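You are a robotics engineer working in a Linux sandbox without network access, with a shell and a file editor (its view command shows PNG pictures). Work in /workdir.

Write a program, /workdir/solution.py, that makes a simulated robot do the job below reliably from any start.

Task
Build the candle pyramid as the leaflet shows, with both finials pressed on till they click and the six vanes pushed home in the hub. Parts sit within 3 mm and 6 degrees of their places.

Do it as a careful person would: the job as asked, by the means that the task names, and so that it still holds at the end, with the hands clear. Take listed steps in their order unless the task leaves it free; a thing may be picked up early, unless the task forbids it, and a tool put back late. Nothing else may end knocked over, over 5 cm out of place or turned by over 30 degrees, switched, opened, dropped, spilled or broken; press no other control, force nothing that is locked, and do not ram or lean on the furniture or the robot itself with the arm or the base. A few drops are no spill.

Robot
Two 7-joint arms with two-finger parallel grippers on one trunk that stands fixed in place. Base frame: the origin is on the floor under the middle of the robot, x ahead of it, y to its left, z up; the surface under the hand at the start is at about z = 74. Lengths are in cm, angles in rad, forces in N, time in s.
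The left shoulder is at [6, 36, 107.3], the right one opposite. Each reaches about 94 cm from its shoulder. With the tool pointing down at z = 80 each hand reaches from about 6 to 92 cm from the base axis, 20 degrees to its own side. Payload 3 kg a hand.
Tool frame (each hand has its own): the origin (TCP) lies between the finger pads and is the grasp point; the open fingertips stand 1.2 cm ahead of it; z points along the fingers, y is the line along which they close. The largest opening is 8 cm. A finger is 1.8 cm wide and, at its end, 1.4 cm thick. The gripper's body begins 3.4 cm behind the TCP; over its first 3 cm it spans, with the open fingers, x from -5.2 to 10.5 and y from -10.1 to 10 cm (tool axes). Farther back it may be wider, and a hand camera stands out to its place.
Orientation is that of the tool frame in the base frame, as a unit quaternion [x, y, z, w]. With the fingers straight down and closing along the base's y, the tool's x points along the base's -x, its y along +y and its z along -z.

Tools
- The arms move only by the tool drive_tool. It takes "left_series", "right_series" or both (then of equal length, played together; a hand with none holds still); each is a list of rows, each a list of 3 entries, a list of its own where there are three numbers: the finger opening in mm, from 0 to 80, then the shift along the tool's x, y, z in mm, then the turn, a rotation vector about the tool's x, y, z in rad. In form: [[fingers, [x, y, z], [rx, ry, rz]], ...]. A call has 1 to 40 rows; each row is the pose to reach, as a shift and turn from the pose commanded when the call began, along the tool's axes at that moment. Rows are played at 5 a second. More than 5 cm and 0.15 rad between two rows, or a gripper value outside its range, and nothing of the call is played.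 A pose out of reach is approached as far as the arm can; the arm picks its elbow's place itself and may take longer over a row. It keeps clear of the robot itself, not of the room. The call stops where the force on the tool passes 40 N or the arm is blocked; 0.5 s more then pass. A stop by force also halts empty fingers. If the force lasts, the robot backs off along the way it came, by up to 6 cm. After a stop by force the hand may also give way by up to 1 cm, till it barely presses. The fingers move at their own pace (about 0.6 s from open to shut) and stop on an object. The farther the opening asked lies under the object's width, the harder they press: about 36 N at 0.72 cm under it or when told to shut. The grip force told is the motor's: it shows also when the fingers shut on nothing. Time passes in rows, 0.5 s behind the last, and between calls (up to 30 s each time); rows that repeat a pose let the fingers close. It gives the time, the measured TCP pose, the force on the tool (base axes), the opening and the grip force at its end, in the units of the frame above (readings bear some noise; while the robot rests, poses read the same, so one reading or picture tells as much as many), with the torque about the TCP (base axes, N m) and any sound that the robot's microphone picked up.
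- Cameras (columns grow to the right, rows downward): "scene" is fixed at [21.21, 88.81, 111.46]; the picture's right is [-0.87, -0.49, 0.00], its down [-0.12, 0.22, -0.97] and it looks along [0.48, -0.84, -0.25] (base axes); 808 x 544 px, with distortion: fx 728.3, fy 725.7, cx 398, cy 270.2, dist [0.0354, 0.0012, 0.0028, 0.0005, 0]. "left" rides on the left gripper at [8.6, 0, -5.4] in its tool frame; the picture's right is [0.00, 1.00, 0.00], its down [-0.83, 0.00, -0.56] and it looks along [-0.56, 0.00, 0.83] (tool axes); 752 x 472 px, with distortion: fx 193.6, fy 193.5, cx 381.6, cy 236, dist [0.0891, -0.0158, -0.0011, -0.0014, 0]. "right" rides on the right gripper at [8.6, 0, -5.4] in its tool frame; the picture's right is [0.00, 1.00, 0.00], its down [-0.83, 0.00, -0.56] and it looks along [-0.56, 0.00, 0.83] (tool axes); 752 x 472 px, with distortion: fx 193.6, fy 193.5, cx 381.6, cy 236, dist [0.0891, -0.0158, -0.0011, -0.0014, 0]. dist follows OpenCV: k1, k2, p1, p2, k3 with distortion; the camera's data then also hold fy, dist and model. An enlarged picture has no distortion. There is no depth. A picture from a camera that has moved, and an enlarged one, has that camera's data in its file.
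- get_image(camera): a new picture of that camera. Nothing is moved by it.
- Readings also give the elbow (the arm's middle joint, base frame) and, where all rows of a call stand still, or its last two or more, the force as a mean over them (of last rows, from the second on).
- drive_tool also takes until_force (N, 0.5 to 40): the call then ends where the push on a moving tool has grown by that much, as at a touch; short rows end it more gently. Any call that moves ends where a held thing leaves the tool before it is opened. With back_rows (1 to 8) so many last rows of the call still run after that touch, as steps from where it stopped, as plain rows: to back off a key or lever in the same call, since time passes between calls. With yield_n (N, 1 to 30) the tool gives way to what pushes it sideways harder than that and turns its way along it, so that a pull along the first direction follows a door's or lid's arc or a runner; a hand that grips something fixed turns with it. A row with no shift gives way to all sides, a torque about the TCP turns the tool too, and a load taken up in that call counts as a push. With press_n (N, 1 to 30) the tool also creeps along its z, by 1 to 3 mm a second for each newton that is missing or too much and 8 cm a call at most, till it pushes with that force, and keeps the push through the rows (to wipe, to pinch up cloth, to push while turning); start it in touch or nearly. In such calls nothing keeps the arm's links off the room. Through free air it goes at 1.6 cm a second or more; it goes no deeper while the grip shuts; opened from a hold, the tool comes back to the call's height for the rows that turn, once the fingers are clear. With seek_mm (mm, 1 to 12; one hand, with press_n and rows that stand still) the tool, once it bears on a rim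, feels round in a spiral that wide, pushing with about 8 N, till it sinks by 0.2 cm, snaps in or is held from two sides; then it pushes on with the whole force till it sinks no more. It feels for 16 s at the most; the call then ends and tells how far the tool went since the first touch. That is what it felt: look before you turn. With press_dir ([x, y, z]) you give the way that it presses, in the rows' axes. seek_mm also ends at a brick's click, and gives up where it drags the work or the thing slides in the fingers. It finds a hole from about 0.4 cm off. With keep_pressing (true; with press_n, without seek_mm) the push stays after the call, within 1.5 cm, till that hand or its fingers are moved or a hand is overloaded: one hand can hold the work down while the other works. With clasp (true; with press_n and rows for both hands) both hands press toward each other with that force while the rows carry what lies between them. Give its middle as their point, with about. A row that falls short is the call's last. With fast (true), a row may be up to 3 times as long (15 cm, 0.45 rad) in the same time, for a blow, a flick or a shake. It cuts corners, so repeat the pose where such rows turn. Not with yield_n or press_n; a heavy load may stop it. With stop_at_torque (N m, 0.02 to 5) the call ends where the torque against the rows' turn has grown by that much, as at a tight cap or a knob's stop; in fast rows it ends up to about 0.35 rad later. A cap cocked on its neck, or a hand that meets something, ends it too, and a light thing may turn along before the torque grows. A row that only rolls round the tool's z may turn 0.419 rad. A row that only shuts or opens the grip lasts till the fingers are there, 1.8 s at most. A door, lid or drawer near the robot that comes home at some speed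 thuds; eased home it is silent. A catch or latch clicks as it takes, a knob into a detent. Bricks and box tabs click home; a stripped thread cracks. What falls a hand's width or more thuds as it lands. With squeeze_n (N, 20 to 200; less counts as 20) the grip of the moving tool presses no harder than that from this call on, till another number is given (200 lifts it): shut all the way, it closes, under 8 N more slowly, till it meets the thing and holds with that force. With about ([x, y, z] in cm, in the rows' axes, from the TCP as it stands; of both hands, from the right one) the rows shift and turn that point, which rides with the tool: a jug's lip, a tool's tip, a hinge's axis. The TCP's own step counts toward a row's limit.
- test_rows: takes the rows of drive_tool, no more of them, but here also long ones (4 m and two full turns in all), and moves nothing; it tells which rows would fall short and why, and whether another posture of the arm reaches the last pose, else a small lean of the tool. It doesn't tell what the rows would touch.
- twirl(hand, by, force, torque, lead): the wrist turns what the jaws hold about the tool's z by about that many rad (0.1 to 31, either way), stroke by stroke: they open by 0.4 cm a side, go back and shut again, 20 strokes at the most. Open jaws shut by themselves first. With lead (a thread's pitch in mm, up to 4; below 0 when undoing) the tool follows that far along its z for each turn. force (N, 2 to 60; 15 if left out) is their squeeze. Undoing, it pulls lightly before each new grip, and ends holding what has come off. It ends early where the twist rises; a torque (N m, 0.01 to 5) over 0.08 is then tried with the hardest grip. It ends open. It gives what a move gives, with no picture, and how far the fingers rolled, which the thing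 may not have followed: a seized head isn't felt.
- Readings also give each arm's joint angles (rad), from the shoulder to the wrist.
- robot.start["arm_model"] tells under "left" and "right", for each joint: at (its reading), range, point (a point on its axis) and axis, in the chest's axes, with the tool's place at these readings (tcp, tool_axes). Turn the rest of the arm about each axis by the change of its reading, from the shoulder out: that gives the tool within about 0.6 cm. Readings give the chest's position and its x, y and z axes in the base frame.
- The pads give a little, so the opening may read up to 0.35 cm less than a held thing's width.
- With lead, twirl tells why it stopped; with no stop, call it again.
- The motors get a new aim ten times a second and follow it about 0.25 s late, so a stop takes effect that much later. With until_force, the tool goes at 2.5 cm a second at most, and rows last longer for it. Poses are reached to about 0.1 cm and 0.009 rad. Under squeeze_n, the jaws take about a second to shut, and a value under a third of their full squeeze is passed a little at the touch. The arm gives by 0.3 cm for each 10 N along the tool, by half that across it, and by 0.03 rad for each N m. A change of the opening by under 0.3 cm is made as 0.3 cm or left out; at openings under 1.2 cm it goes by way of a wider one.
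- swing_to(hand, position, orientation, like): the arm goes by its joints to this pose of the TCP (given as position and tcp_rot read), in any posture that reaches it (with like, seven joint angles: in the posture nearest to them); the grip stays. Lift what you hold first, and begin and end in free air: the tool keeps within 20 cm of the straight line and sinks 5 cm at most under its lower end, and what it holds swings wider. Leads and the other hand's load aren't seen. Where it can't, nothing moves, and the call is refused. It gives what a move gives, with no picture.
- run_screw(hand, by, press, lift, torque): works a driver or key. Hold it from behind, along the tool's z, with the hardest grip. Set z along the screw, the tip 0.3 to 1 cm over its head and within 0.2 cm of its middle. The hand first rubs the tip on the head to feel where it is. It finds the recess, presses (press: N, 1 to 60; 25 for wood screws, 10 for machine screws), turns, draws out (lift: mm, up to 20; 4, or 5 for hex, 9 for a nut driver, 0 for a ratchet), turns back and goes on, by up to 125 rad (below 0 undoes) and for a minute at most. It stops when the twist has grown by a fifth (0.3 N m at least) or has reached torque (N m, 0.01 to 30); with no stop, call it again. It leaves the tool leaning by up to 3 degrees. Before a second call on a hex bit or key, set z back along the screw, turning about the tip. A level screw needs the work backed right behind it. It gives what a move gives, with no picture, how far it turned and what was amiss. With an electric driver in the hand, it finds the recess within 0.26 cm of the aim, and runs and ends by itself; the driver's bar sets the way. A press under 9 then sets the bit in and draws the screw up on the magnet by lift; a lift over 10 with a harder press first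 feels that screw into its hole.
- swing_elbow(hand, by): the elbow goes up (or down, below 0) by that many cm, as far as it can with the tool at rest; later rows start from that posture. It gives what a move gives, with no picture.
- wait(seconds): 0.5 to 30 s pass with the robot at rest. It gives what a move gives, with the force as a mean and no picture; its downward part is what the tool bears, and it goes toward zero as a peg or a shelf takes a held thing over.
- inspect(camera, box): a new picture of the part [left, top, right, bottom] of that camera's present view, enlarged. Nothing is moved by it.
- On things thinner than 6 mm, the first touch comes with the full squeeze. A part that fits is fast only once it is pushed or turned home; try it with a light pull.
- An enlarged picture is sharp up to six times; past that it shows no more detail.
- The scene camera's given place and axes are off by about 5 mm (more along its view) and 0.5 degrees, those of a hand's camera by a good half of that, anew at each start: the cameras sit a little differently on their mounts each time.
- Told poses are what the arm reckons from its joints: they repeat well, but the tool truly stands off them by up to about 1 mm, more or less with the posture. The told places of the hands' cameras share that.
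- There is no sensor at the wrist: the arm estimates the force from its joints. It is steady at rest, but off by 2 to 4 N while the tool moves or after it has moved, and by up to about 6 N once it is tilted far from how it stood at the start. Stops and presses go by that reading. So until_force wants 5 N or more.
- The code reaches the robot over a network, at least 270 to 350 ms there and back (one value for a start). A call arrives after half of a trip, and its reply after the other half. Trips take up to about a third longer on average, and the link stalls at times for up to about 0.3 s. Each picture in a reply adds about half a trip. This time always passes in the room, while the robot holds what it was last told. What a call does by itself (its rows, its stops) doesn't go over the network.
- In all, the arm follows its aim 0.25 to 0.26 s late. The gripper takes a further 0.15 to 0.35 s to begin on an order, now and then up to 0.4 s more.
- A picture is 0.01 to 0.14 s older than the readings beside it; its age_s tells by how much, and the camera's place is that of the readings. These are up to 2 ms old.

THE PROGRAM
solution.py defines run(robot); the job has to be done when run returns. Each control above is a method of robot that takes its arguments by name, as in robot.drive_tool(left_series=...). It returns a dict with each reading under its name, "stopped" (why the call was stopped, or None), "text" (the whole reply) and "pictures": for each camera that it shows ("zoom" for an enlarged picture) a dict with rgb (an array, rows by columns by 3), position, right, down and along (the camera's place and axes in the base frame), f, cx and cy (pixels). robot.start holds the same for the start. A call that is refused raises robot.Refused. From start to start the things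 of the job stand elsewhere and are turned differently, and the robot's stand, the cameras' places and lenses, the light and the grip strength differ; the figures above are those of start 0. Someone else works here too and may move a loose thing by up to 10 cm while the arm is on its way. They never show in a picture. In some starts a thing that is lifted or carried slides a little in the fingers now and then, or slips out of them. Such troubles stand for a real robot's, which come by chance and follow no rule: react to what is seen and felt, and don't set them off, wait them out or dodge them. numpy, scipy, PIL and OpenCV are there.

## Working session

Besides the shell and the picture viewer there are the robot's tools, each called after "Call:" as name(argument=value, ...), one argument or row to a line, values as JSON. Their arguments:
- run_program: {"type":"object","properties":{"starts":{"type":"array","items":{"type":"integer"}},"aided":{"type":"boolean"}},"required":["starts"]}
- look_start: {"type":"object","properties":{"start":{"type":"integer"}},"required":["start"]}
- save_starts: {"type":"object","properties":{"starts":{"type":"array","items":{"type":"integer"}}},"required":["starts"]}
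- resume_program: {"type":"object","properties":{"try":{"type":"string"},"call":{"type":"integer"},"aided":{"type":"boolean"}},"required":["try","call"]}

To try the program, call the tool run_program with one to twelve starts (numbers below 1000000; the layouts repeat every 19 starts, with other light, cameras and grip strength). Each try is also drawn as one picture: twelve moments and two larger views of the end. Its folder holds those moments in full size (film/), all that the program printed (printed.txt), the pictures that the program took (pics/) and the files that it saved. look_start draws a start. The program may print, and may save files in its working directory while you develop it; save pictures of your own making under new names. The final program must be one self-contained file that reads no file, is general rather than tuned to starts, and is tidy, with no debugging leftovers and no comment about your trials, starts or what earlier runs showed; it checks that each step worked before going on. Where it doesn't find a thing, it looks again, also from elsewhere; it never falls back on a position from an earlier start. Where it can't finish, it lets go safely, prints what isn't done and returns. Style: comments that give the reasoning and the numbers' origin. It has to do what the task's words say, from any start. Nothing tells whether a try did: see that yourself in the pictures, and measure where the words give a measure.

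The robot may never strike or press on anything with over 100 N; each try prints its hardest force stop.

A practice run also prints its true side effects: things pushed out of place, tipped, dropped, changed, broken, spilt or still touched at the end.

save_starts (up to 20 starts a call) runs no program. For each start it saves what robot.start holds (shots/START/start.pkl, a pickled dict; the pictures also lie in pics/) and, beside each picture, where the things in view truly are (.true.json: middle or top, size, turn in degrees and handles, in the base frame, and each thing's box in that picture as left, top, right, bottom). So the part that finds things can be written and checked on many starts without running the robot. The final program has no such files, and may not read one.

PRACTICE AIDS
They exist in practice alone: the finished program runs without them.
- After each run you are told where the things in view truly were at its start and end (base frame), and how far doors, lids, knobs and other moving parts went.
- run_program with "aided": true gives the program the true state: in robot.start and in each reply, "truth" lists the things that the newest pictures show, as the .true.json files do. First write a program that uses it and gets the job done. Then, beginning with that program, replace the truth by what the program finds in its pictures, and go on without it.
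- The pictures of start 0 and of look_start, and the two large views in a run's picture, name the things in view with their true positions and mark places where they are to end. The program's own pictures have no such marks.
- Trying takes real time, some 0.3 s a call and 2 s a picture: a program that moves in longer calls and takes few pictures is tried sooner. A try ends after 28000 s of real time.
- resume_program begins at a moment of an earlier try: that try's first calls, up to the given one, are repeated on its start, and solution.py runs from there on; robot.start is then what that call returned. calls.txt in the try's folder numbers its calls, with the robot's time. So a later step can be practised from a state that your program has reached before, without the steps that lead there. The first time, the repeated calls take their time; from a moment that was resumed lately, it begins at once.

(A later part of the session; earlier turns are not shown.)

```bash
cd /workdir && cat src/a_core.py src/b_shape.py src/c_parts.py
```

```text
"""Builds the candle pyramid in the order of its leaflet.

Every part has a measured model. Wide pictures from both hands show roughly where the parts lie;
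before each grasp and each insertion the models are fitted to the edges in an enlarged picture.
Grasps are chosen so that the hand reaches, and is clear, both where the part lies and where it goes.
Lengths are in cm, forces in N, angles in degrees unless a name or comment says otherwise.
"""
import collections
import functools
import itertools
import time

import cv2
import numpy as np
from scipy import ndimage
from scipy.spatial import cKDTree
from scipy.spatial.transform import Rotation

TABLE = 74.0  # height of the table top, as the task gives it
HANDS = ("left", "right")
OTHER = {"left": "right", "right": "left"}
SIDE = {"left": 1, "right": -1}
X, Y, Z = np.eye(3)


class Trouble(Exception):
    """A step did not go as it should; the text says what was seen or felt."""


class NoWay(Trouble):
    """An arm cannot get to a pose; nothing has moved."""


# ---------------------------------------------------------------- poses (4 x 4 matrices)

def norm(v):
    return np.linalg.norm(v, axis=-1)


def unit(v):
    v = np.asarray(v, float)
    return v / np.maximum(norm(v), 1e-12)[..., None]


def frame(place=(0, 0, 0), axes=np.eye(3)):
    pose = np.eye(4)
    pose[:3, :3], pose[:3, 3] = axes, place
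    return pose


def shift(x=0.0, y=0.0, z=0.0):
    return frame((x, y, z))


def turn(axis, degrees):
    return frame(axes=Rotation.from_rotvec(unit(axis) * np.radians(degrees)).as_matrix())


def inverse(pose):
    return frame(-pose[:3, :3].T @ pose[:3, 3], pose[:3, :3].T)


def apply(pose, points):
    return np.asarray(points, float) @ pose[:3, :3].T + pose[:3, 3]


def motion(six):
    """The pose made of a shift and a rotation vector (rad)."""
    return frame(six[:3], Rotation.from_rotvec(six[3:]).as_matrix())


def remoteness(a, b):
    """How far apart two poses are, counting a turn by what it moves at 5 cm."""
    return norm(difference(a, b) * (1, 1, 1, 5, 5, 5))


def difference(start, end):
    """Shift and rotation vector (rad) from one pose to another, in the first one's axes."""
    step = inverse(start) @ end
    return np.r_[step[:3, 3], Rotation.from_matrix(step[:3, :3]).as_rotvec()]


def angle(a, b):
    return np.degrees(np.arccos(np.clip(unit(a) @ unit(b), -1, 1)))


def bearing(v):
    return np.degrees(np.arctan2(v[1], v[0]))


def swing(a, b):
    """The least turn that takes direction a to direction b."""
    axis = np.cross(a, b)
    if norm(axis) < 1e-9:
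        axis = np.cross(a, X if abs(unit(a)[0]) < 0.9 else Y)
    return turn(axis, angle(a, b))


def about(point, pose):
    """The same turn, made about a point."""
    return frame(point) @ pose @ frame(-np.asarray(point, float))


DOWN = turn(Y, 180)  # fingers straight down, closing along y, the camera on the robot's side


# ---------------------------------------------------------------- models of the things

def thinned(points, cell):
    """Indices that keep one point in each cell of a grid."""
    return np.sort(np.unique(np.floor(points / cell).astype(int), axis=0, return_index=True)[1])


class Solid:
    """A piece given by (station, half-width) along its z: round, or flat if it has a thickness."""

    def __init__(self, outline, place=np.eye(4), thickness=None):
        self.outline, self.place, self.thickness = outline, place, thickness
        self.stations, self.widths = np.array(outline, float).T
        if thickness:
            ring = np.array([(1, 1), (-1, 1), (-1, -1), (1, -1)])
            scale = np.c_[self.widths, np.full(len(outline), thickness / 2)]
        else:
            around = np.linspace(0, 2 * np.pi, 48, endpoint=False)
            ring, scale = np.c_[np.cos(around), np.sin(around)], np.c_[self.widths, self.widths]
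        scale = np.vstack([(0, 0), scale, (0, 0)])  # the empty first and last ring close the ends
        height = np.r_[self.stations[0], self.stations, self.stations[-1]]
        rings = np.dstack([scale[:, None] * ring, np.repeat(height[:, None], len(ring), 1)])
        self.low, self.high = rings.min((0, 1)), rings.max((0, 1))
        self.rings = apply(place, rings)
        beside = np.roll(self.rings, -1, 1)
        self.normals = unit(np.cross(beside[1:] - self.rings[:-1], self.rings[1:] - beside[:-1]))

    def edges(self):
        """Ends of all the mesh's edges, with the normals of the two faces that meet in each."""
        rings, normals = self.rings, self.normals
        across = rings[1:-1], np.roll(rings, -1, 1)[1:-1], normals[:-1], normals[1:]
        along = rings[1:-2], rings[2:-1], np.roll(normals, 1, 1)[1:-1], normals[1:-1]
        return [np.vstack([a.reshape(-1, 3), b.reshape(-1, 3)]) for a, b in zip(across, along)]

    def skin(self, spacing):
        """Points all over the surface, and their normals."""
        points, normals = [], []
        for first, second, normal in zip(self.rings[:-1], self.rings[1:], self.normals):
            length = norm(second - first).max()
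            for ring in np.linspace(first, second, int(length / spacing) + 2):
                side = np.roll(ring, -1, 0) - ring
                for share in np.linspace(0, 1, int(norm(side).max() / spacing) + 1, endpoint=False):
                    points.append(ring + share * side)
                    normals.append(normal)
        return np.vstack(points), np.vstack(normals)

    def holds(self, points, margin=0.0):
        """Which points (in the piece's own axes) lie inside it, grown by the margin."""
        x, y, z = np.moveaxis(points, -1, 0)
        inside = (z > self.stations[0] - margin) & (z < self.stations[-1] + margin)
        width = np.interp(z, self.stations, self.widths) + margin
        if self.thickness:
            return inside & (abs(x) < width) & (abs(y) < self.thickness / 2 + margin)
        return inside & (np.hypot(x, y) < width)

    def hides(self, points, eye):
        """Which points the piece hides from the eye (both in the model's axes)."""
        back = inverse(self.place)
        points, ray = apply(back, points), apply(back, eye) - apply(back, points)
        ray[ray == 0] = 1e-9
        a, b = (self.low - points) / ray, (self.high - points) / ray
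        enter, leave = np.minimum(a, b).max(1).clip(0), np.maximum(a, b).min(1).clip(None, 1)
        hidden = enter < leave
        steps = np.linspace(enter[hidden], leave[hidden], 40, axis=1)[..., None]
        hidden[hidden] = self.holds(points[hidden, None] + steps * ray[hidden, None], -0.03).any(1)
        return hidden


def slab(outline, bottom, top, y=0.0):
    """A flat piece that lies along x."""
    return Solid(outline, frame((0, y, (bottom + top) / 2), np.c_[Y, Z, X]), top - bottom)


def block(length, width, height, x=0.0):
    return slab([(x - length / 2, width / 2), (x + length / 2, width / 2)], 0, height)


def circle(centre, radius):
    """The rim of a hole that opens upward, as (corners, normal)."""
    around = np.linspace(0, 2 * np.pi, 25)[:, None]
    return centre + radius * (np.cos(around) * X + np.sin(around) * Y), Z


class Model:
    """Solids and marks (lines on their faces) of one kind of thing."""

    def __init__(self, name, colour, solids, marks=(), spacing=0.1, period=0):
        self.name, self.colour, self.solids, self.marks = name, colour, solids, marks
        self.spacing = spacing
        self.period = period  # it looks the same again after this turn about z; 0: after any
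        self.round = not any(solid.thickness for solid in solids)
        edges = [solid.edges() for solid in solids]
        edges += [[line[:-1], line[1:]] + [np.tile(normal, (len(line) - 1, 1))] * 2
                  for line, normal in marks]
        start, end, left, right = (np.vstack(column) for column in zip(*edges))
        mark = np.arange(len(start)) >= sum(len(e[0]) for e in edges[:len(solids)])
        counts = np.ceil(norm(end - start) / spacing).astype(int)
        edge = np.repeat(np.arange(len(start)), counts)
        share = np.concatenate([(np.arange(n) + 0.5) / n for n in counts if n])
        self.points = start[edge] + share[:, None] * (end - start)[edge]
        self.tangents, self.mark = unit(end - start)[edge], mark[edge]
        self.left, self.right = left[edge], right[edge]
        # Faces that meet at over 45 degrees differ enough in shade to show a line between them.
        self.crease = (self.left * self.right).sum(1) < 0.7
        if solids:
            skin, normals = (np.vstack(c) for c in zip(*(s.skin(2 * spacing) for s in solids)))
            keep = thinned(skin, 3 * spacing)
            self.skin, self.normals = skin[keep], normals[keep]
            self.middle = (skin.min(0) + skin.max(0)) / 2
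            self.radius = norm(skin - self.middle).max()

    def holds(self, points, margin=0.0):
        return np.any([s.holds(apply(inverse(s.place), points), margin) for s in self.solids], 0)

    def lines(self, eye):
        """Indices of the edge points that can show from the eye: outline, creases and marks."""
        sight = unit(eye - self.points)
        left, right = (self.left * sight).sum(1), (self.right * sight).sum(1)
        return np.flatnonzero((left * right < 0) | (left > 0) & self.crease | (left > 0.2) & self.mark)


class Thing:
    """A model at a pose in the base frame."""

    def __init__(self, model, pose):
        self.model, self.pose = model, pose
        self.seat = None  # the thing it has been fitted to
        self.sure = True  # False while only wide pictures speak for it, and not beyond doubt
        self.clicked = False

    @property
    def middle(self):
        return apply(self.pose, self.model.middle)

    @property
    def skin(self):
        return apply(self.pose, self.model.skin)

    def hides(self, points, eye):
        ray = unit(points - eye)
        offset = self.middle - eye
        hidden = norm(np.cross(ray, offset)) < self.model.radius
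        if hidden.any():
            back = inverse(self.pose)
            local = apply(back, points[hidden])
            hidden[hidden] = np.any([s.hides(local, apply(back, eye)) for s in self.model.solids], 0)
        return hidden


def united(thing, riders):
    """A thing and those fitted to it, as one."""
    model, back = thing.model, inverse(thing.pose)
    if riders:
        solids = [Solid(s.outline, back @ rider.pose @ s.place, s.thickness)
                  for rider in riders for s in rider.model.solids]
        model = Model(model.name, model.colour, model.solids + solids, model.marks, model.spacing, 360)
    return Thing(model, thing.pose)


def slot_rim(slot):
    """The mouth of a slot, 1.05 by 0.35, on the hub's round side."""
    corners = [(0, 0.525 * u, 0.175 * v) for u, v in
               ((1, 1), (0, 1), (-1, 1), (-1, -1), (0, -1), (1, -1), (1, 1))]
    rim = apply(slot, corners)
    outward = slot[:3, 0]
    return rim + outward * (HUB_RADIUS - norm(rim[:, :2]))[:, None], outward


# All sizes were measured by fitting these outlines to close pictures from several sides.
# A model's origin is under its lowest point, and its z points up as it stands in the pyramid.
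CUPS = [turn(Z, a)[:3, 0] * 7.4 for a in (50, 130, 230, 310)]
POST_HOLES = [7 * X, -7 * X]
TREE_HOLES = [turn(Z, a)[:3, 0] * 3.35 for a in (0, 120, 240)]
HUB_RADIUS = 2.7
SLOTS = [turn(Z, a) @ shift(HUB_RADIUS, 0, 1.3) @ turn(Y, -8) @ turn(X, 30)  # x leads out of the mouth
         for a in range(0, 360, 60)]

BASE = Model(
    "base", "brown",
    [Solid([(0.6, 9.2), (0.95, 9.55), (1.8, 9.55), (2.4, 9.2)]), Solid([(2.4, 0.95), (2.9, 0.95)])]
    + [Solid([(2.4, 1.04), (3.64, 1.04), (3.76, 1.15), (3.8, 1.15)], frame(cup)) for cup in CUPS],
    [circle(cup + 3.8 * Z, 0.87) for cup in CUPS] + [circle(2.79 * Z, 0.31)]
    + [circle(hole + 2.28 * Z, 0.41) for hole in POST_HOLES], spacing=0.16, period=180)
TURNTABLE = Model(
    "turntable", "pale",
    [Solid([(0, 0.19), (0.15, 0.3), (1.6, 0.3), (1.6, 0.9), (1.9, 0.9)]),
     Solid([(1.9, 4.8), (2.08, 5), (2.72, 5), (2.9, 4.8)]),
     Solid([(2.9, 0.61), (7.7, 0.61), (8.25, 0.3), (16.55, 0.3), (16.7, 0.19)])],
    [circle(hole + 2.78 * Z, 0.41) for hole in TREE_HOLES], period=120)
TREE = Model("tree", "green", [Solid([
    (0, 0.22), (0.22, 0.4), (0.68, 0.4), (0.68, 0.7), (1.1, 0.7), (1.29, 1.19), (2.3, 1.14),
    (2.79, 0.64), (2.99, 0.95), (3.39, 0.82), (3.97, 0.49), (4.17, 0.7), (4.66, 0.68),
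    (5.26, 0.43), (5.6, 0.08)])])
CANDLE = Model("candle", "red", [Solid([(0, 0.57), (0.15, 0.69), (5.15, 0.69), (5.8, 0.3)])])
POST = Model("post", "pale", [Solid([
    (0, 0.27), (0.16, 0.4), (1.3, 0.4), (1.3, 0.85), (2.16, 0.85), (2.59, 0.55), (3.33, 0.71),
    (4.33, 0.91), (6.03, 0.75), (9.12, 0.52), (9.55, 0.72), (9.81, 0.8), (10.06, 0.74),
    (10.52, 0.54), (11.12, 0.8), (11.8, 0.8), (11.8, 0.4), (13.86, 0.4), (14.1, 0.22)])])
CROSSBAR = Model(
    "crossbar", "brown",
    [slab([(-8.3, 0.37), (-7.98, 0.88), (-7.4, 1.08), (7.4, 1.08), (7.98, 0.88), (8.3, 0.37)], 0, 1.35)],
    [circle(hole + 1.23 * Z, 0.42) for hole in POST_HOLES] + [circle(1.23 * Z, 0.34)], period=180)
FINIAL = Model("finial", "pale", [Solid([(0, 0.79), (0.26, 0.88), (1.19, 0.87), (2.02, 0.1)])])
HUB = Model(
    "hub", "brown",
    [Solid([(0, 2.5), (0.2, HUB_RADIUS), (2.2, HUB_RADIUS), (2.4, 2.4), (2.6, 0.8), (3, 0.02)])],
    [slot_rim(slot) for slot in SLOTS], period=60)
VANE = Model("vane", "pale", [slab(  # the origin is at the tip of its tang
    [(0, 0.34), (0.25, 0.49), (2, 0.49), (4, 1.34), (7.8, 1.44), (8.6, 1.1), (9, 0.39)],
    -0.145, 0.145)], period=360)

# What the parts come on, and the leaflet on its prop: the hands have to keep clear of these.
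CANDLE_RACK = Model("candle rack", "pale", [block(9.5, 22, 2)], spacing=0.2, period=180)
POST_RACK = Model("post rack", "pale", [block(4.5, 26, 2.75)], spacing=0.2, period=180)
RAILS = Model("vane rails", "pale",
              [block(0.8, 30, 1.2, -2), block(0.8, 30, 1.2, 2), block(3.2, 30, 0.3)],
              spacing=0.15, period=180)
LEAFLET = Model("leaflet", "white", [Solid([(0, 13.8), (26.6, 0.1)], thickness=42)], spacing=0.4,
                period=180)

FIXTURES = {CANDLE_RACK: CANDLE, POST_RACK: POST, RAILS: VANE, LEAFLET: None}  # and what each bears
KIT = {BASE: 1, TURNTABLE: 1, POST: 2, VANE: 6, CROSSBAR: 1, HUB: 1, TREE: 3, CANDLE: 4, FINIAL: 2}

# Tilts (about y) in which each part comes to rest, and the heights of what it may stand on:
# the table, the bottom of a rack's hole or the rails.
RESTS = {
    TURNTABLE: [(0, 0), (22, 0), (0, 1.2), (22, 0.8), (109, 0)],
    TREE: [(0, 0), (103, 0)],
    CANDLE: [(0, 0.8), (0, 0), (90, 0)],
    POST: [(0, 1.5), (0, 0), (90, 0)],
    FINIAL: [(0, 0), (90, 0), (133, 0)],
    HUB: [(0, 0), (90, 0), (180, 0)],
    VANE: [(0, 1.2), (0, 0), (14, 0), (-14, 0)],
}
LEDGES = (2.4, 2, 1.2, 4.2)  # where else a fallen part may lie: base, candle rack, rails, turntable


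def tilts(model):
    return list(dict.fromkeys(tilt for tilt, _ in RESTS.get(model, [(0, 0)])))


def resting(model, tilt, floor=0.0):
    """The pose of a model at rest at the origin of the table."""
    pose = turn(Y, tilt)
    lowest = 0 if tilt == 0 and model is not VANE else apply(pose, model.points)[:, 2].min()
    return shift(z=TABLE + floor - lowest) @ pose
```

```bash
cd /workdir && cat src/d_view.py src/e_survey.py
```

```text
# ---------------------------------------------------------------- fitting models to pictures

class View:
    """An undistorted picture and the pose of the camera that took it."""

    def __init__(self, picture, pose):
        self.rgb, self.pose = np.asarray(picture["rgb"]), pose
        self.f, self.centre = picture["f"], np.array([picture["cx"], picture["cy"]], float)
        self.height, self.width = self.rgb.shape[:2]
        self.blind = np.zeros((self.height, self.width), bool)  # where the robot is in the way
        self.hands = []  # the same for a close picture: the grippers as they stood
        # The root evens out contrast between light and shade; the blur takes the grain away.
        self.tones = cv2.GaussianBlur(np.sqrt(self.rgb.astype(np.float32) / 255), (0, 0), 0.8)

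    @property
    def eye(self):
        return self.pose[:3, 3]

    def project(self, points):
        local = (points - self.eye) @ self.pose[:3, :3]
        depth = np.maximum(local[..., 2], 1e-3)
        return self.centre + self.f * local[..., :2] / depth[..., None], depth

    def cells(self, pixels):
        """Row and column indices of pixels, and which of them are in plain view."""
        u, v = np.moveaxis(np.round(pixels).clip(-1, 1e4).astype(int), -1, 0)
        index = v.clip(0, self.height - 1), u.clip(0, self.width - 1)
        inside = (u > 1) & (u < self.width - 2) & (v > 1) & (v < self.height - 2)
        return index, inside & ~self.blind[index]

    def across(self, points, tangents):
        """Directions in the picture that stand square on these edges."""
        along = self.project(points + 0.01 * tangents)[0] - self.project(points)[0]
        return unit(along)[..., ::-1] * (1, -1)

    def lines(self, thing, others):
        """Indices of those edge points of a thing that nothing hides, a few pixels apart."""
        model = thing.model
        shown = model.lines(apply(inverse(thing.pose), self.eye))
        pixels, _ = self.project(apply(thing.pose, model.points[shown]))
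        seen = self.cells(pixels)[1]
        shown = shown[seen][thinned(pixels[seen], 2.5)]
        shown = shown[::len(shown) // 700 + 1]
        for other in [thing] * bool(model.solids) + [o for o in others if o is not thing] + self.hands:
            # A mark may lie a little under its face, so it is tested from 0.3 cm above.
            raised = model.points[shown] + 0.3 * model.left[shown] * model.mark[shown, None]
            shown = shown[~other.hides(apply(thing.pose, raised), self.eye)]
        return shown

    def match(self, thing, reach, others):
        """Looks for the thing's edges, up to reach (cm) across where its pose puts them.

        Gives the model's points, the normals and the pixels found, and how clear each edge was.
        """
        model, shown = thing.model, self.lines(thing, others)
        if not len(shown):
            return np.zeros((0, 3)), np.zeros((0, 2)), np.zeros((0, 2)), np.zeros(0)
        points = apply(thing.pose, model.points[shown])
        pixels, depth = self.project(points)
        normals = self.across(points, model.tangents[shown] @ thing.pose[:3, :3].T)
        along = normals[:, ::-1] * (-1, 1)
        span = max(reach * self.f / np.median(depth), 2.0)
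        step = max(0.5, span / 40)
        offsets = step * np.arange(-int(span / step) - 3, int(span / step) + 4)
        strip = 0
        for aside in (-1.2, 0, 1.2):  # a mean along the edge tells it from grain
            grid = ((pixels + aside * along)[:, None] + offsets[:, None] * normals[:, None])
            grid = grid.astype(np.float32)
            strip = strip + cv2.remap(self.tones, grid[..., 0], grid[..., 1], cv2.INTER_CUBIC,
                                      borderMode=cv2.BORDER_REPLICATE) / 3
        slope = norm(strip[:, 4:] - strip[:, :-4])
        before, peak, after = slope[:, :-2], slope[:, 1:-1], slope[:, 2:]
        offsets = offsets[3:-3]
        merit = peak * ((peak >= before) & (peak > after)) * np.exp(-(offsets / span) ** 2)
        rows, best = np.arange(len(shown)), merit.argmax(1)
        before, peak, after = before[rows, best], peak[rows, best], after[rows, best]
        between = 0.5 * (before - after) / np.minimum(before - 2 * peak + after, -1e-6)
        found = pixels + (offsets[best] + step * between.clip(-1, 1))[:, None] * normals
        # Grain makes slopes of about 0.01; an edge of 0.06 is beyond doubt.
        clarity = ((peak - 0.015) / 0.045).clip(0, 1) * (merit[rows, best] > 0)
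        return model.points[shown], normals, found, clarity * self.cells(found)[1]


def fit(thing, views, spread, reach, others=(), pivot=None):
    """Moves a thing till its edges lie on those of the views; gives the share of them that do.

    spread says how far the present pose may be off along and about (degrees) the axes of pivot,
    which by default are the base frame's, at the thing's origin.
    """
    pivot = frame(thing.pose[:3, 3]) if pivot is None else pivot
    local, before = inverse(pivot) @ thing.pose, thing.pose
    prior = 1 / np.r_[spread[:3], np.radians(spread[3:])] ** 2
    total, share = np.zeros(6), 0.0
    for span in np.r_[np.geomspace(reach, 0.06, 3 + int(5 * reach)), 0.06]:
        matches = [view.match(thing, span, others) for view in views]
        clarity = np.concatenate([m[3] for m in matches])
        if clarity.sum() < 12:
            return 0.0
        for _ in range(4):
            misses, slopes, grains = [], [], []
            for view, (points, normals, found, _) in zip(views, matches):
                points = apply(thing.pose, points)
                pixels, depth = view.project(points)
                misses.append(((found - pixels) * normals).sum(1) * depth / view.f)
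                across = np.c_[normals, -((pixels - view.centre) * normals).sum(1) / view.f]
                across = across @ view.pose[:3, :3].T @ pivot[:3, :3]
                slopes.append(np.c_[across, np.cross(apply(inverse(pivot), points) - total[:3], across)])
                grains.append(np.hypot(0.6 * depth / view.f, 0.015))  # of the picture and the model
            miss, slope, grain = np.concatenate(misses), np.vstack(slopes), np.concatenate(grains)
            scale = np.maximum(grain, span / 3)
            weight = clarity / (1 + (miss / scale) ** 2) ** 2 / scale ** 2
            weight *= min(1, 60 / clarity.sum())  # neighbours on an edge err alike
            normal = slope.T @ (weight[:, None] * slope) + np.diag(prior)
            change = np.linalg.solve(normal, slope.T @ (weight * miss) - prior * total)
            spun = Rotation.from_rotvec(change[3:]) * Rotation.from_rotvec(total[3:])
            total = np.r_[total[:3] + change[:3], spun.as_rotvec()]
            thing.pose = pivot @ motion(total) @ local
        share = np.mean((clarity > 0.2) & (abs(miss) < 1.7 * grain))
    if not thing.model.period:  # its turn about its own axis does not show, so it stays as it was
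        thing.pose = frame(thing.pose[:3, 3], (swing(before[:3, 2], thing.pose[:3, 2]) @ before)[:3, :3])
    return share


def best_fit(thing, starts, enough, views, *how):
    """Fits from one starting pose after another, till a share is enough; gives the best share."""
    best = -1.0
    for start in starts:
        trial = Thing(thing.model, start)
        share = fit(trial, views, *how)
        if share > best + 0.04:  # shares scatter by that much, and the earlier starts are likelier
            best, thing.pose = share, trial.pose
        if best > enough:
            break
    return best


def turnings(thing):
    """All the ways that a hub or a turntable may be turned, a fit's reach apart, the nearest first."""
    half = thing.model.period / 2 if thing.model.period < 360 else 60
    return [thing.pose @ turn(Z, a) for a in sorted(np.arange(-half, half, 6), key=abs)]


def scan(thing, views, poses, step, others=(), marks=False):
    """Gives a thing the one of these poses, about step (cm) apart, that has most edge under it."""
    model, poses = thing.model, np.array(poses)
    turns = poses[:, :3, :3].transpose(0, 2, 1)
    score = -1e-3 * norm(poses[:, :3, 3] - thing.pose[:3, 3])
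    for view in views:
        shown = np.flatnonzero(model.mark) if marks else view.lines(thing, others)
        shown = shown[::len(shown) // 150 + 1]
        if not len(shown):
            continue
        points = model.points[shown] @ turns + poses[:, None, :3, 3]
        pixels, depth = view.project(points)
        normals = view.across(points, model.tangents[shown] @ turns)
        blur = max(0.5 * step * view.f / np.median(depth), 0.7)
        soft = cv2.GaussianBlur(view.tones, (0, 0), min(blur, 20))
        ahead, seen = view.cells(pixels + 1.5 * blur * normals)
        behind, seen_too = view.cells(pixels - 1.5 * blur * normals)
        if marks:
            seen &= (model.left[shown] @ turns * unit(view.eye - points)).sum(-1) > 0.2
        contrast = norm(soft[ahead] - soft[behind]).clip(0, 0.15) - 0.03
        score = score + (contrast * (seen & seen_too)).mean(1)
    thing.pose = poses[score.argmax()]


def slide(thing, views, reach, step, others=(), pivot=np.eye(4)):
    """Tries a grid of shifts, up to reach along each axis of pivot."""
    grid = itertools.product(*(step * np.arange(-int(r / step), int(r / step) + 1) for r in reach))
    scan(thing, views, [frame(pivot[:3, :3] @ g) @ thing.pose for g in grid], step, others)


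def lean(thing, views, reach, centre, others=()):
    """Tries leaning a long thing about a point, by up to reach degrees to all sides."""
    length = norm(thing.skin - centre).max()
    steps = np.arange(-np.radians(reach), np.radians(reach), 0.5 / length)
    leans = [np.r_[0, 0, 0, thing.pose[:3, :2] @ pair] for pair in itertools.product(steps, steps)]
    scan(thing, views, [about(centre, motion(six)) @ thing.pose for six in leans], 0.5, others)


def spin(thing, views):
    """Finds how a round thing is turned about its axis, from its holes, cups or slots."""
    model = thing.model
    step = 0.15 / norm(model.points[model.mark, :2]).max()
    turns = np.arange(-model.period / 2, model.period / 2, np.degrees(step))
    scan(thing, views, [thing.pose @ turn(Z, a) for a in turns], 0.15, marks=True)


# ---------------------------------------------------------------- finding things in wide pictures

# Colours as (log red/green, log blue/green), less those of the table in the same camera, which
# takes the cast of light and camera away. Each runs along a line from glare to shade.
COLOURS = {
    "table": [(-0.05, 0.06), (0.04, -0.05)],
    "white": [(0.11, -0.14), (0.14, -0.21)],
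    "pale": [(0.18, -0.31), (0.33, -0.57)],
    "brown": [(0.37, -0.29), (0.6, -0.58)],
    "green": [(-0.17, -0.32), (-0.42, -0.55)],
    "red": [(0.85, -0.45), (1.45, -0.33)],
}
MUTE = len(COLOURS)  # a pixel that has no vote


def chroma(view):
    logs = np.log(cv2.GaussianBlur(view.rgb.astype(np.float32), (0, 0), 0.6) + 6)
    return logs[..., [0, 2]] - logs[..., [1]]


def table_chroma(views):
    """The table's colour: it fills most of the plane in front of the robot, and is the bluest."""
    plane = np.array(list(itertools.product(range(38, 90), range(-50, 50), [TABLE])), float)
    samples = []
    for view in views:
        index, seen = view.cells(view.project(plane)[0])
        samples.append(chroma(view)[index][seen])
    samples = np.vstack(samples)
    return np.median(samples[samples[:, 1] > np.percentile(samples[:, 1], 40)], 0)


def classify(view, table):
    """For each pixel, the number of the nearest colour."""
    tint, distances = chroma(view) - np.float32(table), []
    for start, end in np.float32(list(COLOURS.values())):
        share = ((tint - start) @ (end - start) / norm(end - start) ** 2).clip(0, 1)
        distances.append(norm(tint - start - share[..., None] * (end - start)))
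    return np.where(view.blind, MUTE, np.argmin(distances, 0)).astype(np.uint8)


def silhouette(view, points, size):
    """The pixels covered by balls of this radius (cm) about the points."""
    mask = np.zeros((view.height, view.width), np.uint8)
    pixels, depth = view.project(points)
    radii = size * view.f / depth + 1
    shown = (depth > 1) & (abs(pixels - view.centre).max(1) < view.width)
    for (u, v), radius in zip(np.round(pixels[shown]).astype(int).tolist(), radii[shown]):
        cv2.circle(mask, (u, v), round(radius), 1, -1)
    return mask > 0


class Votes:
    """Tells for each cell of the space over the table what share of the views show a colour there."""

    CELL = 0.5
    CORNER = np.array([20, -70, TABLE + 0.15])
    SHAPE = (192, 280, 32)

    def __init__(self, views, area=None):
        self.views, self.pixels = views, []
        cells = (np.indices(self.SHAPE).reshape(3, -1).T * self.CELL + self.CORNER).astype(np.float32)
        for view in views:
            view.known = np.zeros_like(view.blind)
            (row, column), seen = view.cells(view.project(cells)[0])
            self.pixels.append(np.where(seen, row * view.width + column, -1).astype(np.int32))
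        self.over_table = np.ones(self.SHAPE[:2] + (1,), bool)
        self.table = self.table_top() if area is None else area  # two corners of what is searched
        spots = cells.reshape(*self.SHAPE, 3)[:, :, :1, :2]
        self.over_table = ((spots >= self.table[0]) & (spots <= self.table[1])).all(-1)

    def table_top(self):
        top = self.share("table")[..., 0] > 0.5
        xs, ys = (np.flatnonzero(n > 0.2 * n.max()) for n in (top.sum(1), top.sum(0)))
        return np.array([(xs[0], ys[0]), (xs[-1], ys[-1])]) * self.CELL + self.CORNER[:2]

    def share(self, colour):
        """A cell needs three views to be placed in depth: two count for less, and one is no vote."""
        number = list(COLOURS).index(colour)
        ayes, votes = np.zeros((2, len(self.pixels[0])), np.uint8)
        for view, pixels in zip(self.views, self.pixels):
            shown = np.where(view.known & (view.colours == number), MUTE, view.colours)
            shown = np.append(shown, MUTE).astype(np.uint8)[pixels]
            ayes += shown == number
            votes += shown != MUTE
        ayes, votes = ayes.reshape(self.SHAPE), votes.reshape(self.SHAPE)
        return np.where(self.over_table & (votes > 1), ayes / np.float32(3).clip(votes), np.nan)

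    def showing(self, thing):
        """The five nearest of the views that take a thing in."""
        views = [view for view in self.views if view.cells(view.project(thing.middle)[0])[1]]
        return sorted(views, key=lambda view: norm(view.eye - thing.middle))[:5]

    def claim(self, thing):
        """Marks the pixels that a known thing accounts for: they speak for no other."""
        for view in self.views:
            own = view.colours == list(COLOURS).index(thing.model.colour)
            if thing.model is LEAFLET:  # its print has all the colours of the parts
                own = view.colours != list(COLOURS).index("table")
            view.known |= own & silhouette(view, thing.skin, 2.2 * thing.model.spacing)

    def guesses(self, share, model, rest, near):
        """Likely poses of a resting model, best first: its colour inside it and not round it."""
        inside, outside = (apply(rest, p) - self.CORNER * Z for p in template(model, rest))
        centre = inside[norm(inside - np.median(inside, 0)).argmin()]
        layer = int(np.clip(round(centre[2] / self.CELL), 0, self.SHAPE[2] - 1))
        spots = np.argwhere(ndimage.binary_dilation(share[..., layer] > 0.55, iterations=round(min(model.radius, 6))))
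        if near is not None:
            spots = spots[norm(spots * self.CELL + self.CORNER[:2] - near[:2]) < model.radius]
        if not len(spots):
            return []
        spots, found = spots[thinned(spots, 1 + int(model.radius / 12))], []
        upright = abs(rest[2, 2]) > 0.999
        step = min(np.degrees(0.7 / norm((inside - centre)[:, :2]).max()), 20)
        turns = np.arange(0, model.period if upright else 360, step)
        if model is LEAFLET:
            turns = np.arange(-20, 20, step)  # it faces the robot
        for yaw in [0] if upright and model.round else turns:
            pose = turn(Z, yaw) @ frame(-centre * (1, 1, 0))
            score = self.mean(share, spots, apply(pose, inside), 0)
            best = np.flatnonzero(score > 0.5)
            score = score[best] - self.mean(share, spots[best], apply(pose, outside), 1)
            order = np.argsort(-score)[:(score > 0.25).sum()]
            for i in order[thinned(spots[best[order]], 4)][:25] if len(order) else ():
                place = spots[best[i]] * self.CELL + self.CORNER[:2]
                found.append((score[i], shift(*place) @ pose @ rest))
        poses = [pose for _, pose in sorted(found, key=lambda guess: -guess[0])]
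        return [p for p in poses if (np.diff([self.table[0], apply(p, model.middle)[:2], self.table[1]], axis=0) > 0).all()]

    def mean(self, share, spots, points, doubt):
        """The mean share at the points about each spot; where under half vote, doubt fills in."""
        cells = np.round(points / self.CELL).astype(int)
        x, y = ((spots[:, [i]] + cells[:, i]).clip(0, self.SHAPE[i] - 1) for i in (0, 1))
        votes = share[x, y, cells[:, 2].clip(0, self.SHAPE[2] - 1)]
        known = (~np.isnan(votes)).sum(1)
        lacking = (0.5 * len(points) - known).clip(0)
        return (np.nansum(votes, 1) + doubt * lacking) / (known + lacking)


def template(model, rest):
    """Points just inside a resting model's own colour, and points 0.8 cm beside it."""
    skin, normals = model.skin, model.normals
    height, rise = apply(rest, skin)[:, 2] - TABLE, normals @ rest[2, :3]
    low = height < Votes.CELL * Votes.SHAPE[2]
    if model is TURNTABLE:
        low &= skin[:, 2] < 3  # the spindle is seen against the disc, so it tells nothing
    if model is LEAFLET:
        low &= (height < 1.5) & (skin[:, 0] < -8)  # only its foot is seen against the table
    inside = (skin - 0.2 * normals)[low & ((rise > -0.5) | (model is LEAFLET))]
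    beside = unit(normals - rise[:, None] * rest[2, :3])
    outside = (skin + 0.8 * beside)[low & (abs(rise) < 0.6)]
    outside = outside[~model.holds(outside, 0.5)]
    return [points[::len(points) // 90 + 1] for points in (inside, outside)]


def agreement(thing, views):
    """The share of a thing's surface that has its colour; nil if known things account for that."""
    model, right, new = thing.model, [], 0
    points = apply(thing.pose, model.skin - 0.1 * model.normals)
    normals = model.normals @ thing.pose[:3, :3].T
    for view in views:
        index, seen = view.cells(view.project(points)[0])
        seen &= (normals * unit(view.eye - points)).sum(1) > 0.3
        same = view.colours[index] == list(COLOURS).index(model.colour)
        right += list(same[seen & (same | ~view.known[index])])  # others may stand in front of it
        new += (seen & same & ~view.known[index]).sum()
    return np.mean(right) if new > (0.04 if model in FIXTURES else 0.2) * len(right) else 0.0


def looseness(thing):
    """How far the pose of a loose thing may differ from the rest that it was taken to have."""
    if abs(thing.pose[2, 2]) < 0.9995 or thing.model in (TURNTABLE, VANE):
        return 1, 1, 0.5, 8, 8, 10
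    return 1, 1, 0.5 if thing.model in (CANDLE, POST) else 0.03, 0.5, 0.5, 10


def alike(model, a, b):
    """Whether two poses of a model are within reach of the same fit."""
    axis = 2 if model.round else 0
    turned = angle(a[:3, axis], b[:3, axis])
    if not model.round and model.period == 180:
        turned = min(turned, 180 - turned)
    return turned < 25 and norm(apply(a, model.middle) - apply(b, model.middle)) < 1 + model.radius / 6


def overlap(a, b):
    """Whether much of one thing lies in another (a candle in its rack has a fifth in it)."""
    if norm(a.middle - b.middle) > a.model.radius + b.model.radius:
        return False
    return b.model.holds(apply(inverse(b.pose), a.skin)).mean() > (0.06 if a.model is b.model else 0.35)


def merit(thing, votes, things, itself=None):
    """Fits a guess, and tells how well edges and colour bear it out: over 0.7 is beyond doubt."""
    model, others = thing.model, [other for other in things if other is not itself]
    views = votes.showing(thing)
    if not views:
        return 0.0
    reach = (2, 5, 0) if model in FIXTURES else (1, 1, 0)
    slide(thing, views, reach, 0.33, others, turn(Z, bearing(thing.pose[:3, 0])))
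    if model is TURNTABLE:
        lean(thing, views, 24, apply(thing.pose, 2.4 * Z), others)
    if model.round and model.period:
        spin(thing, views)
    return fit(thing, views, looseness(thing), 0.6, others) * agreement(thing, views) ** 0.5


def squared(thing):
    """The pose of a thing that stands about level, made exactly so: the fit tells height less well."""
    for tilt, floor in RESTS.get(thing.model, [(0, 0)]):
        rest = turn(Z, bearing(thing.pose[:3, 0])) @ resting(thing.model, tilt, floor)
        offset = thing.middle - apply(rest, thing.model.middle)
        if not tilt and angle(thing.pose[:3, 2], Z) < 6 and abs(offset[2]) < 0.65:
            return shift(*offset[:2]) @ rest
    return thing.pose


def find(votes, model, count, things, near=None):
    """Adds up to count more of a model to things, trying its usual rests first."""
    share, sure, unsure = votes.share(model.colour), [], []
    # A finial is some ten pixels wide: how it lies is left to a closer look.
    usual = [(0, 0)] if model is FINIAL else RESTS.get(model, [(0, 0)])
    fallen = list(itertools.product(dict(usual), LEDGES)) if model in RESTS else []
    for rank, rest in enumerate(usual + fallen):
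        if len(sure) == count or rank == len(usual) and len(sure + unsure) >= count:
            break
        tried = []
        for pose in votes.guesses(share, model, resting(model, *rest), near):
            thing = Thing(model, pose)
            if len(sure) == count or len(tried) > 6 + 3 * count:
                break
            if any(alike(model, pose, other) for other in tried) or any(
                    model.holds(apply(inverse(other.pose), thing.middle), 1.2) for other in sure):
                continue
            tried.append(pose)
            score = merit(thing, votes, things)
            note("merit", thing, score)
            thing.sure = score > 0.7 and rank < len(usual) and model is not FINIAL or model in FIXTURES
            if any(overlap(thing, other) for other in things + sure):
                continue
            if score > 0.7:
                sure.append(thing)
            elif score > (0.3 if model is FINIAL else 0.42) or model in FIXTURES:
                unsure.append((score, thing))
    for _, thing in sorted(unsure, key=lambda pair: -pair[0]):
        if len(sure) < count and not any(overlap(thing, other) for other in sure):
            sure.append(thing)
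    for thing in sure:
        thing.pose = squared(thing)
        things.append(thing)
        votes.claim(thing)


def lacking(things, model):
    return KIT.get(model, 1) - sum(thing.model is model for thing in things)


def find_all(votes, things):
    """Looks for whatever is not yet among the things; the easiest to tell come first."""
    for thing in things:
        votes.claim(thing)
    for model in (LEAFLET, BASE, CANDLE, TREE, CROSSBAR, HUB, POST, CANDLE_RACK, POST_RACK, TURNTABLE,
                  VANE, RAILS, FINIAL):
        borne = [thing.middle for thing in things if thing.model is FIXTURES.get(model)]
        if lacking(things, model):
            find(votes, model, lacking(things, model), things, np.median(borne, 0) if borne else None)
    for rack, part in itertools.product(things, things):
        if FIXTURES.get(rack.model) is part.model and part.model.round and part.pose[2, 2] > 0.999 \
                and rack.model.holds(apply(inverse(rack.pose), part.pose[:3, 3] + 0.2 * Z)):
            part.pose[2, 3] = TABLE + RESTS[part.model][0][1]  # it stands in a hole, not on the table
```

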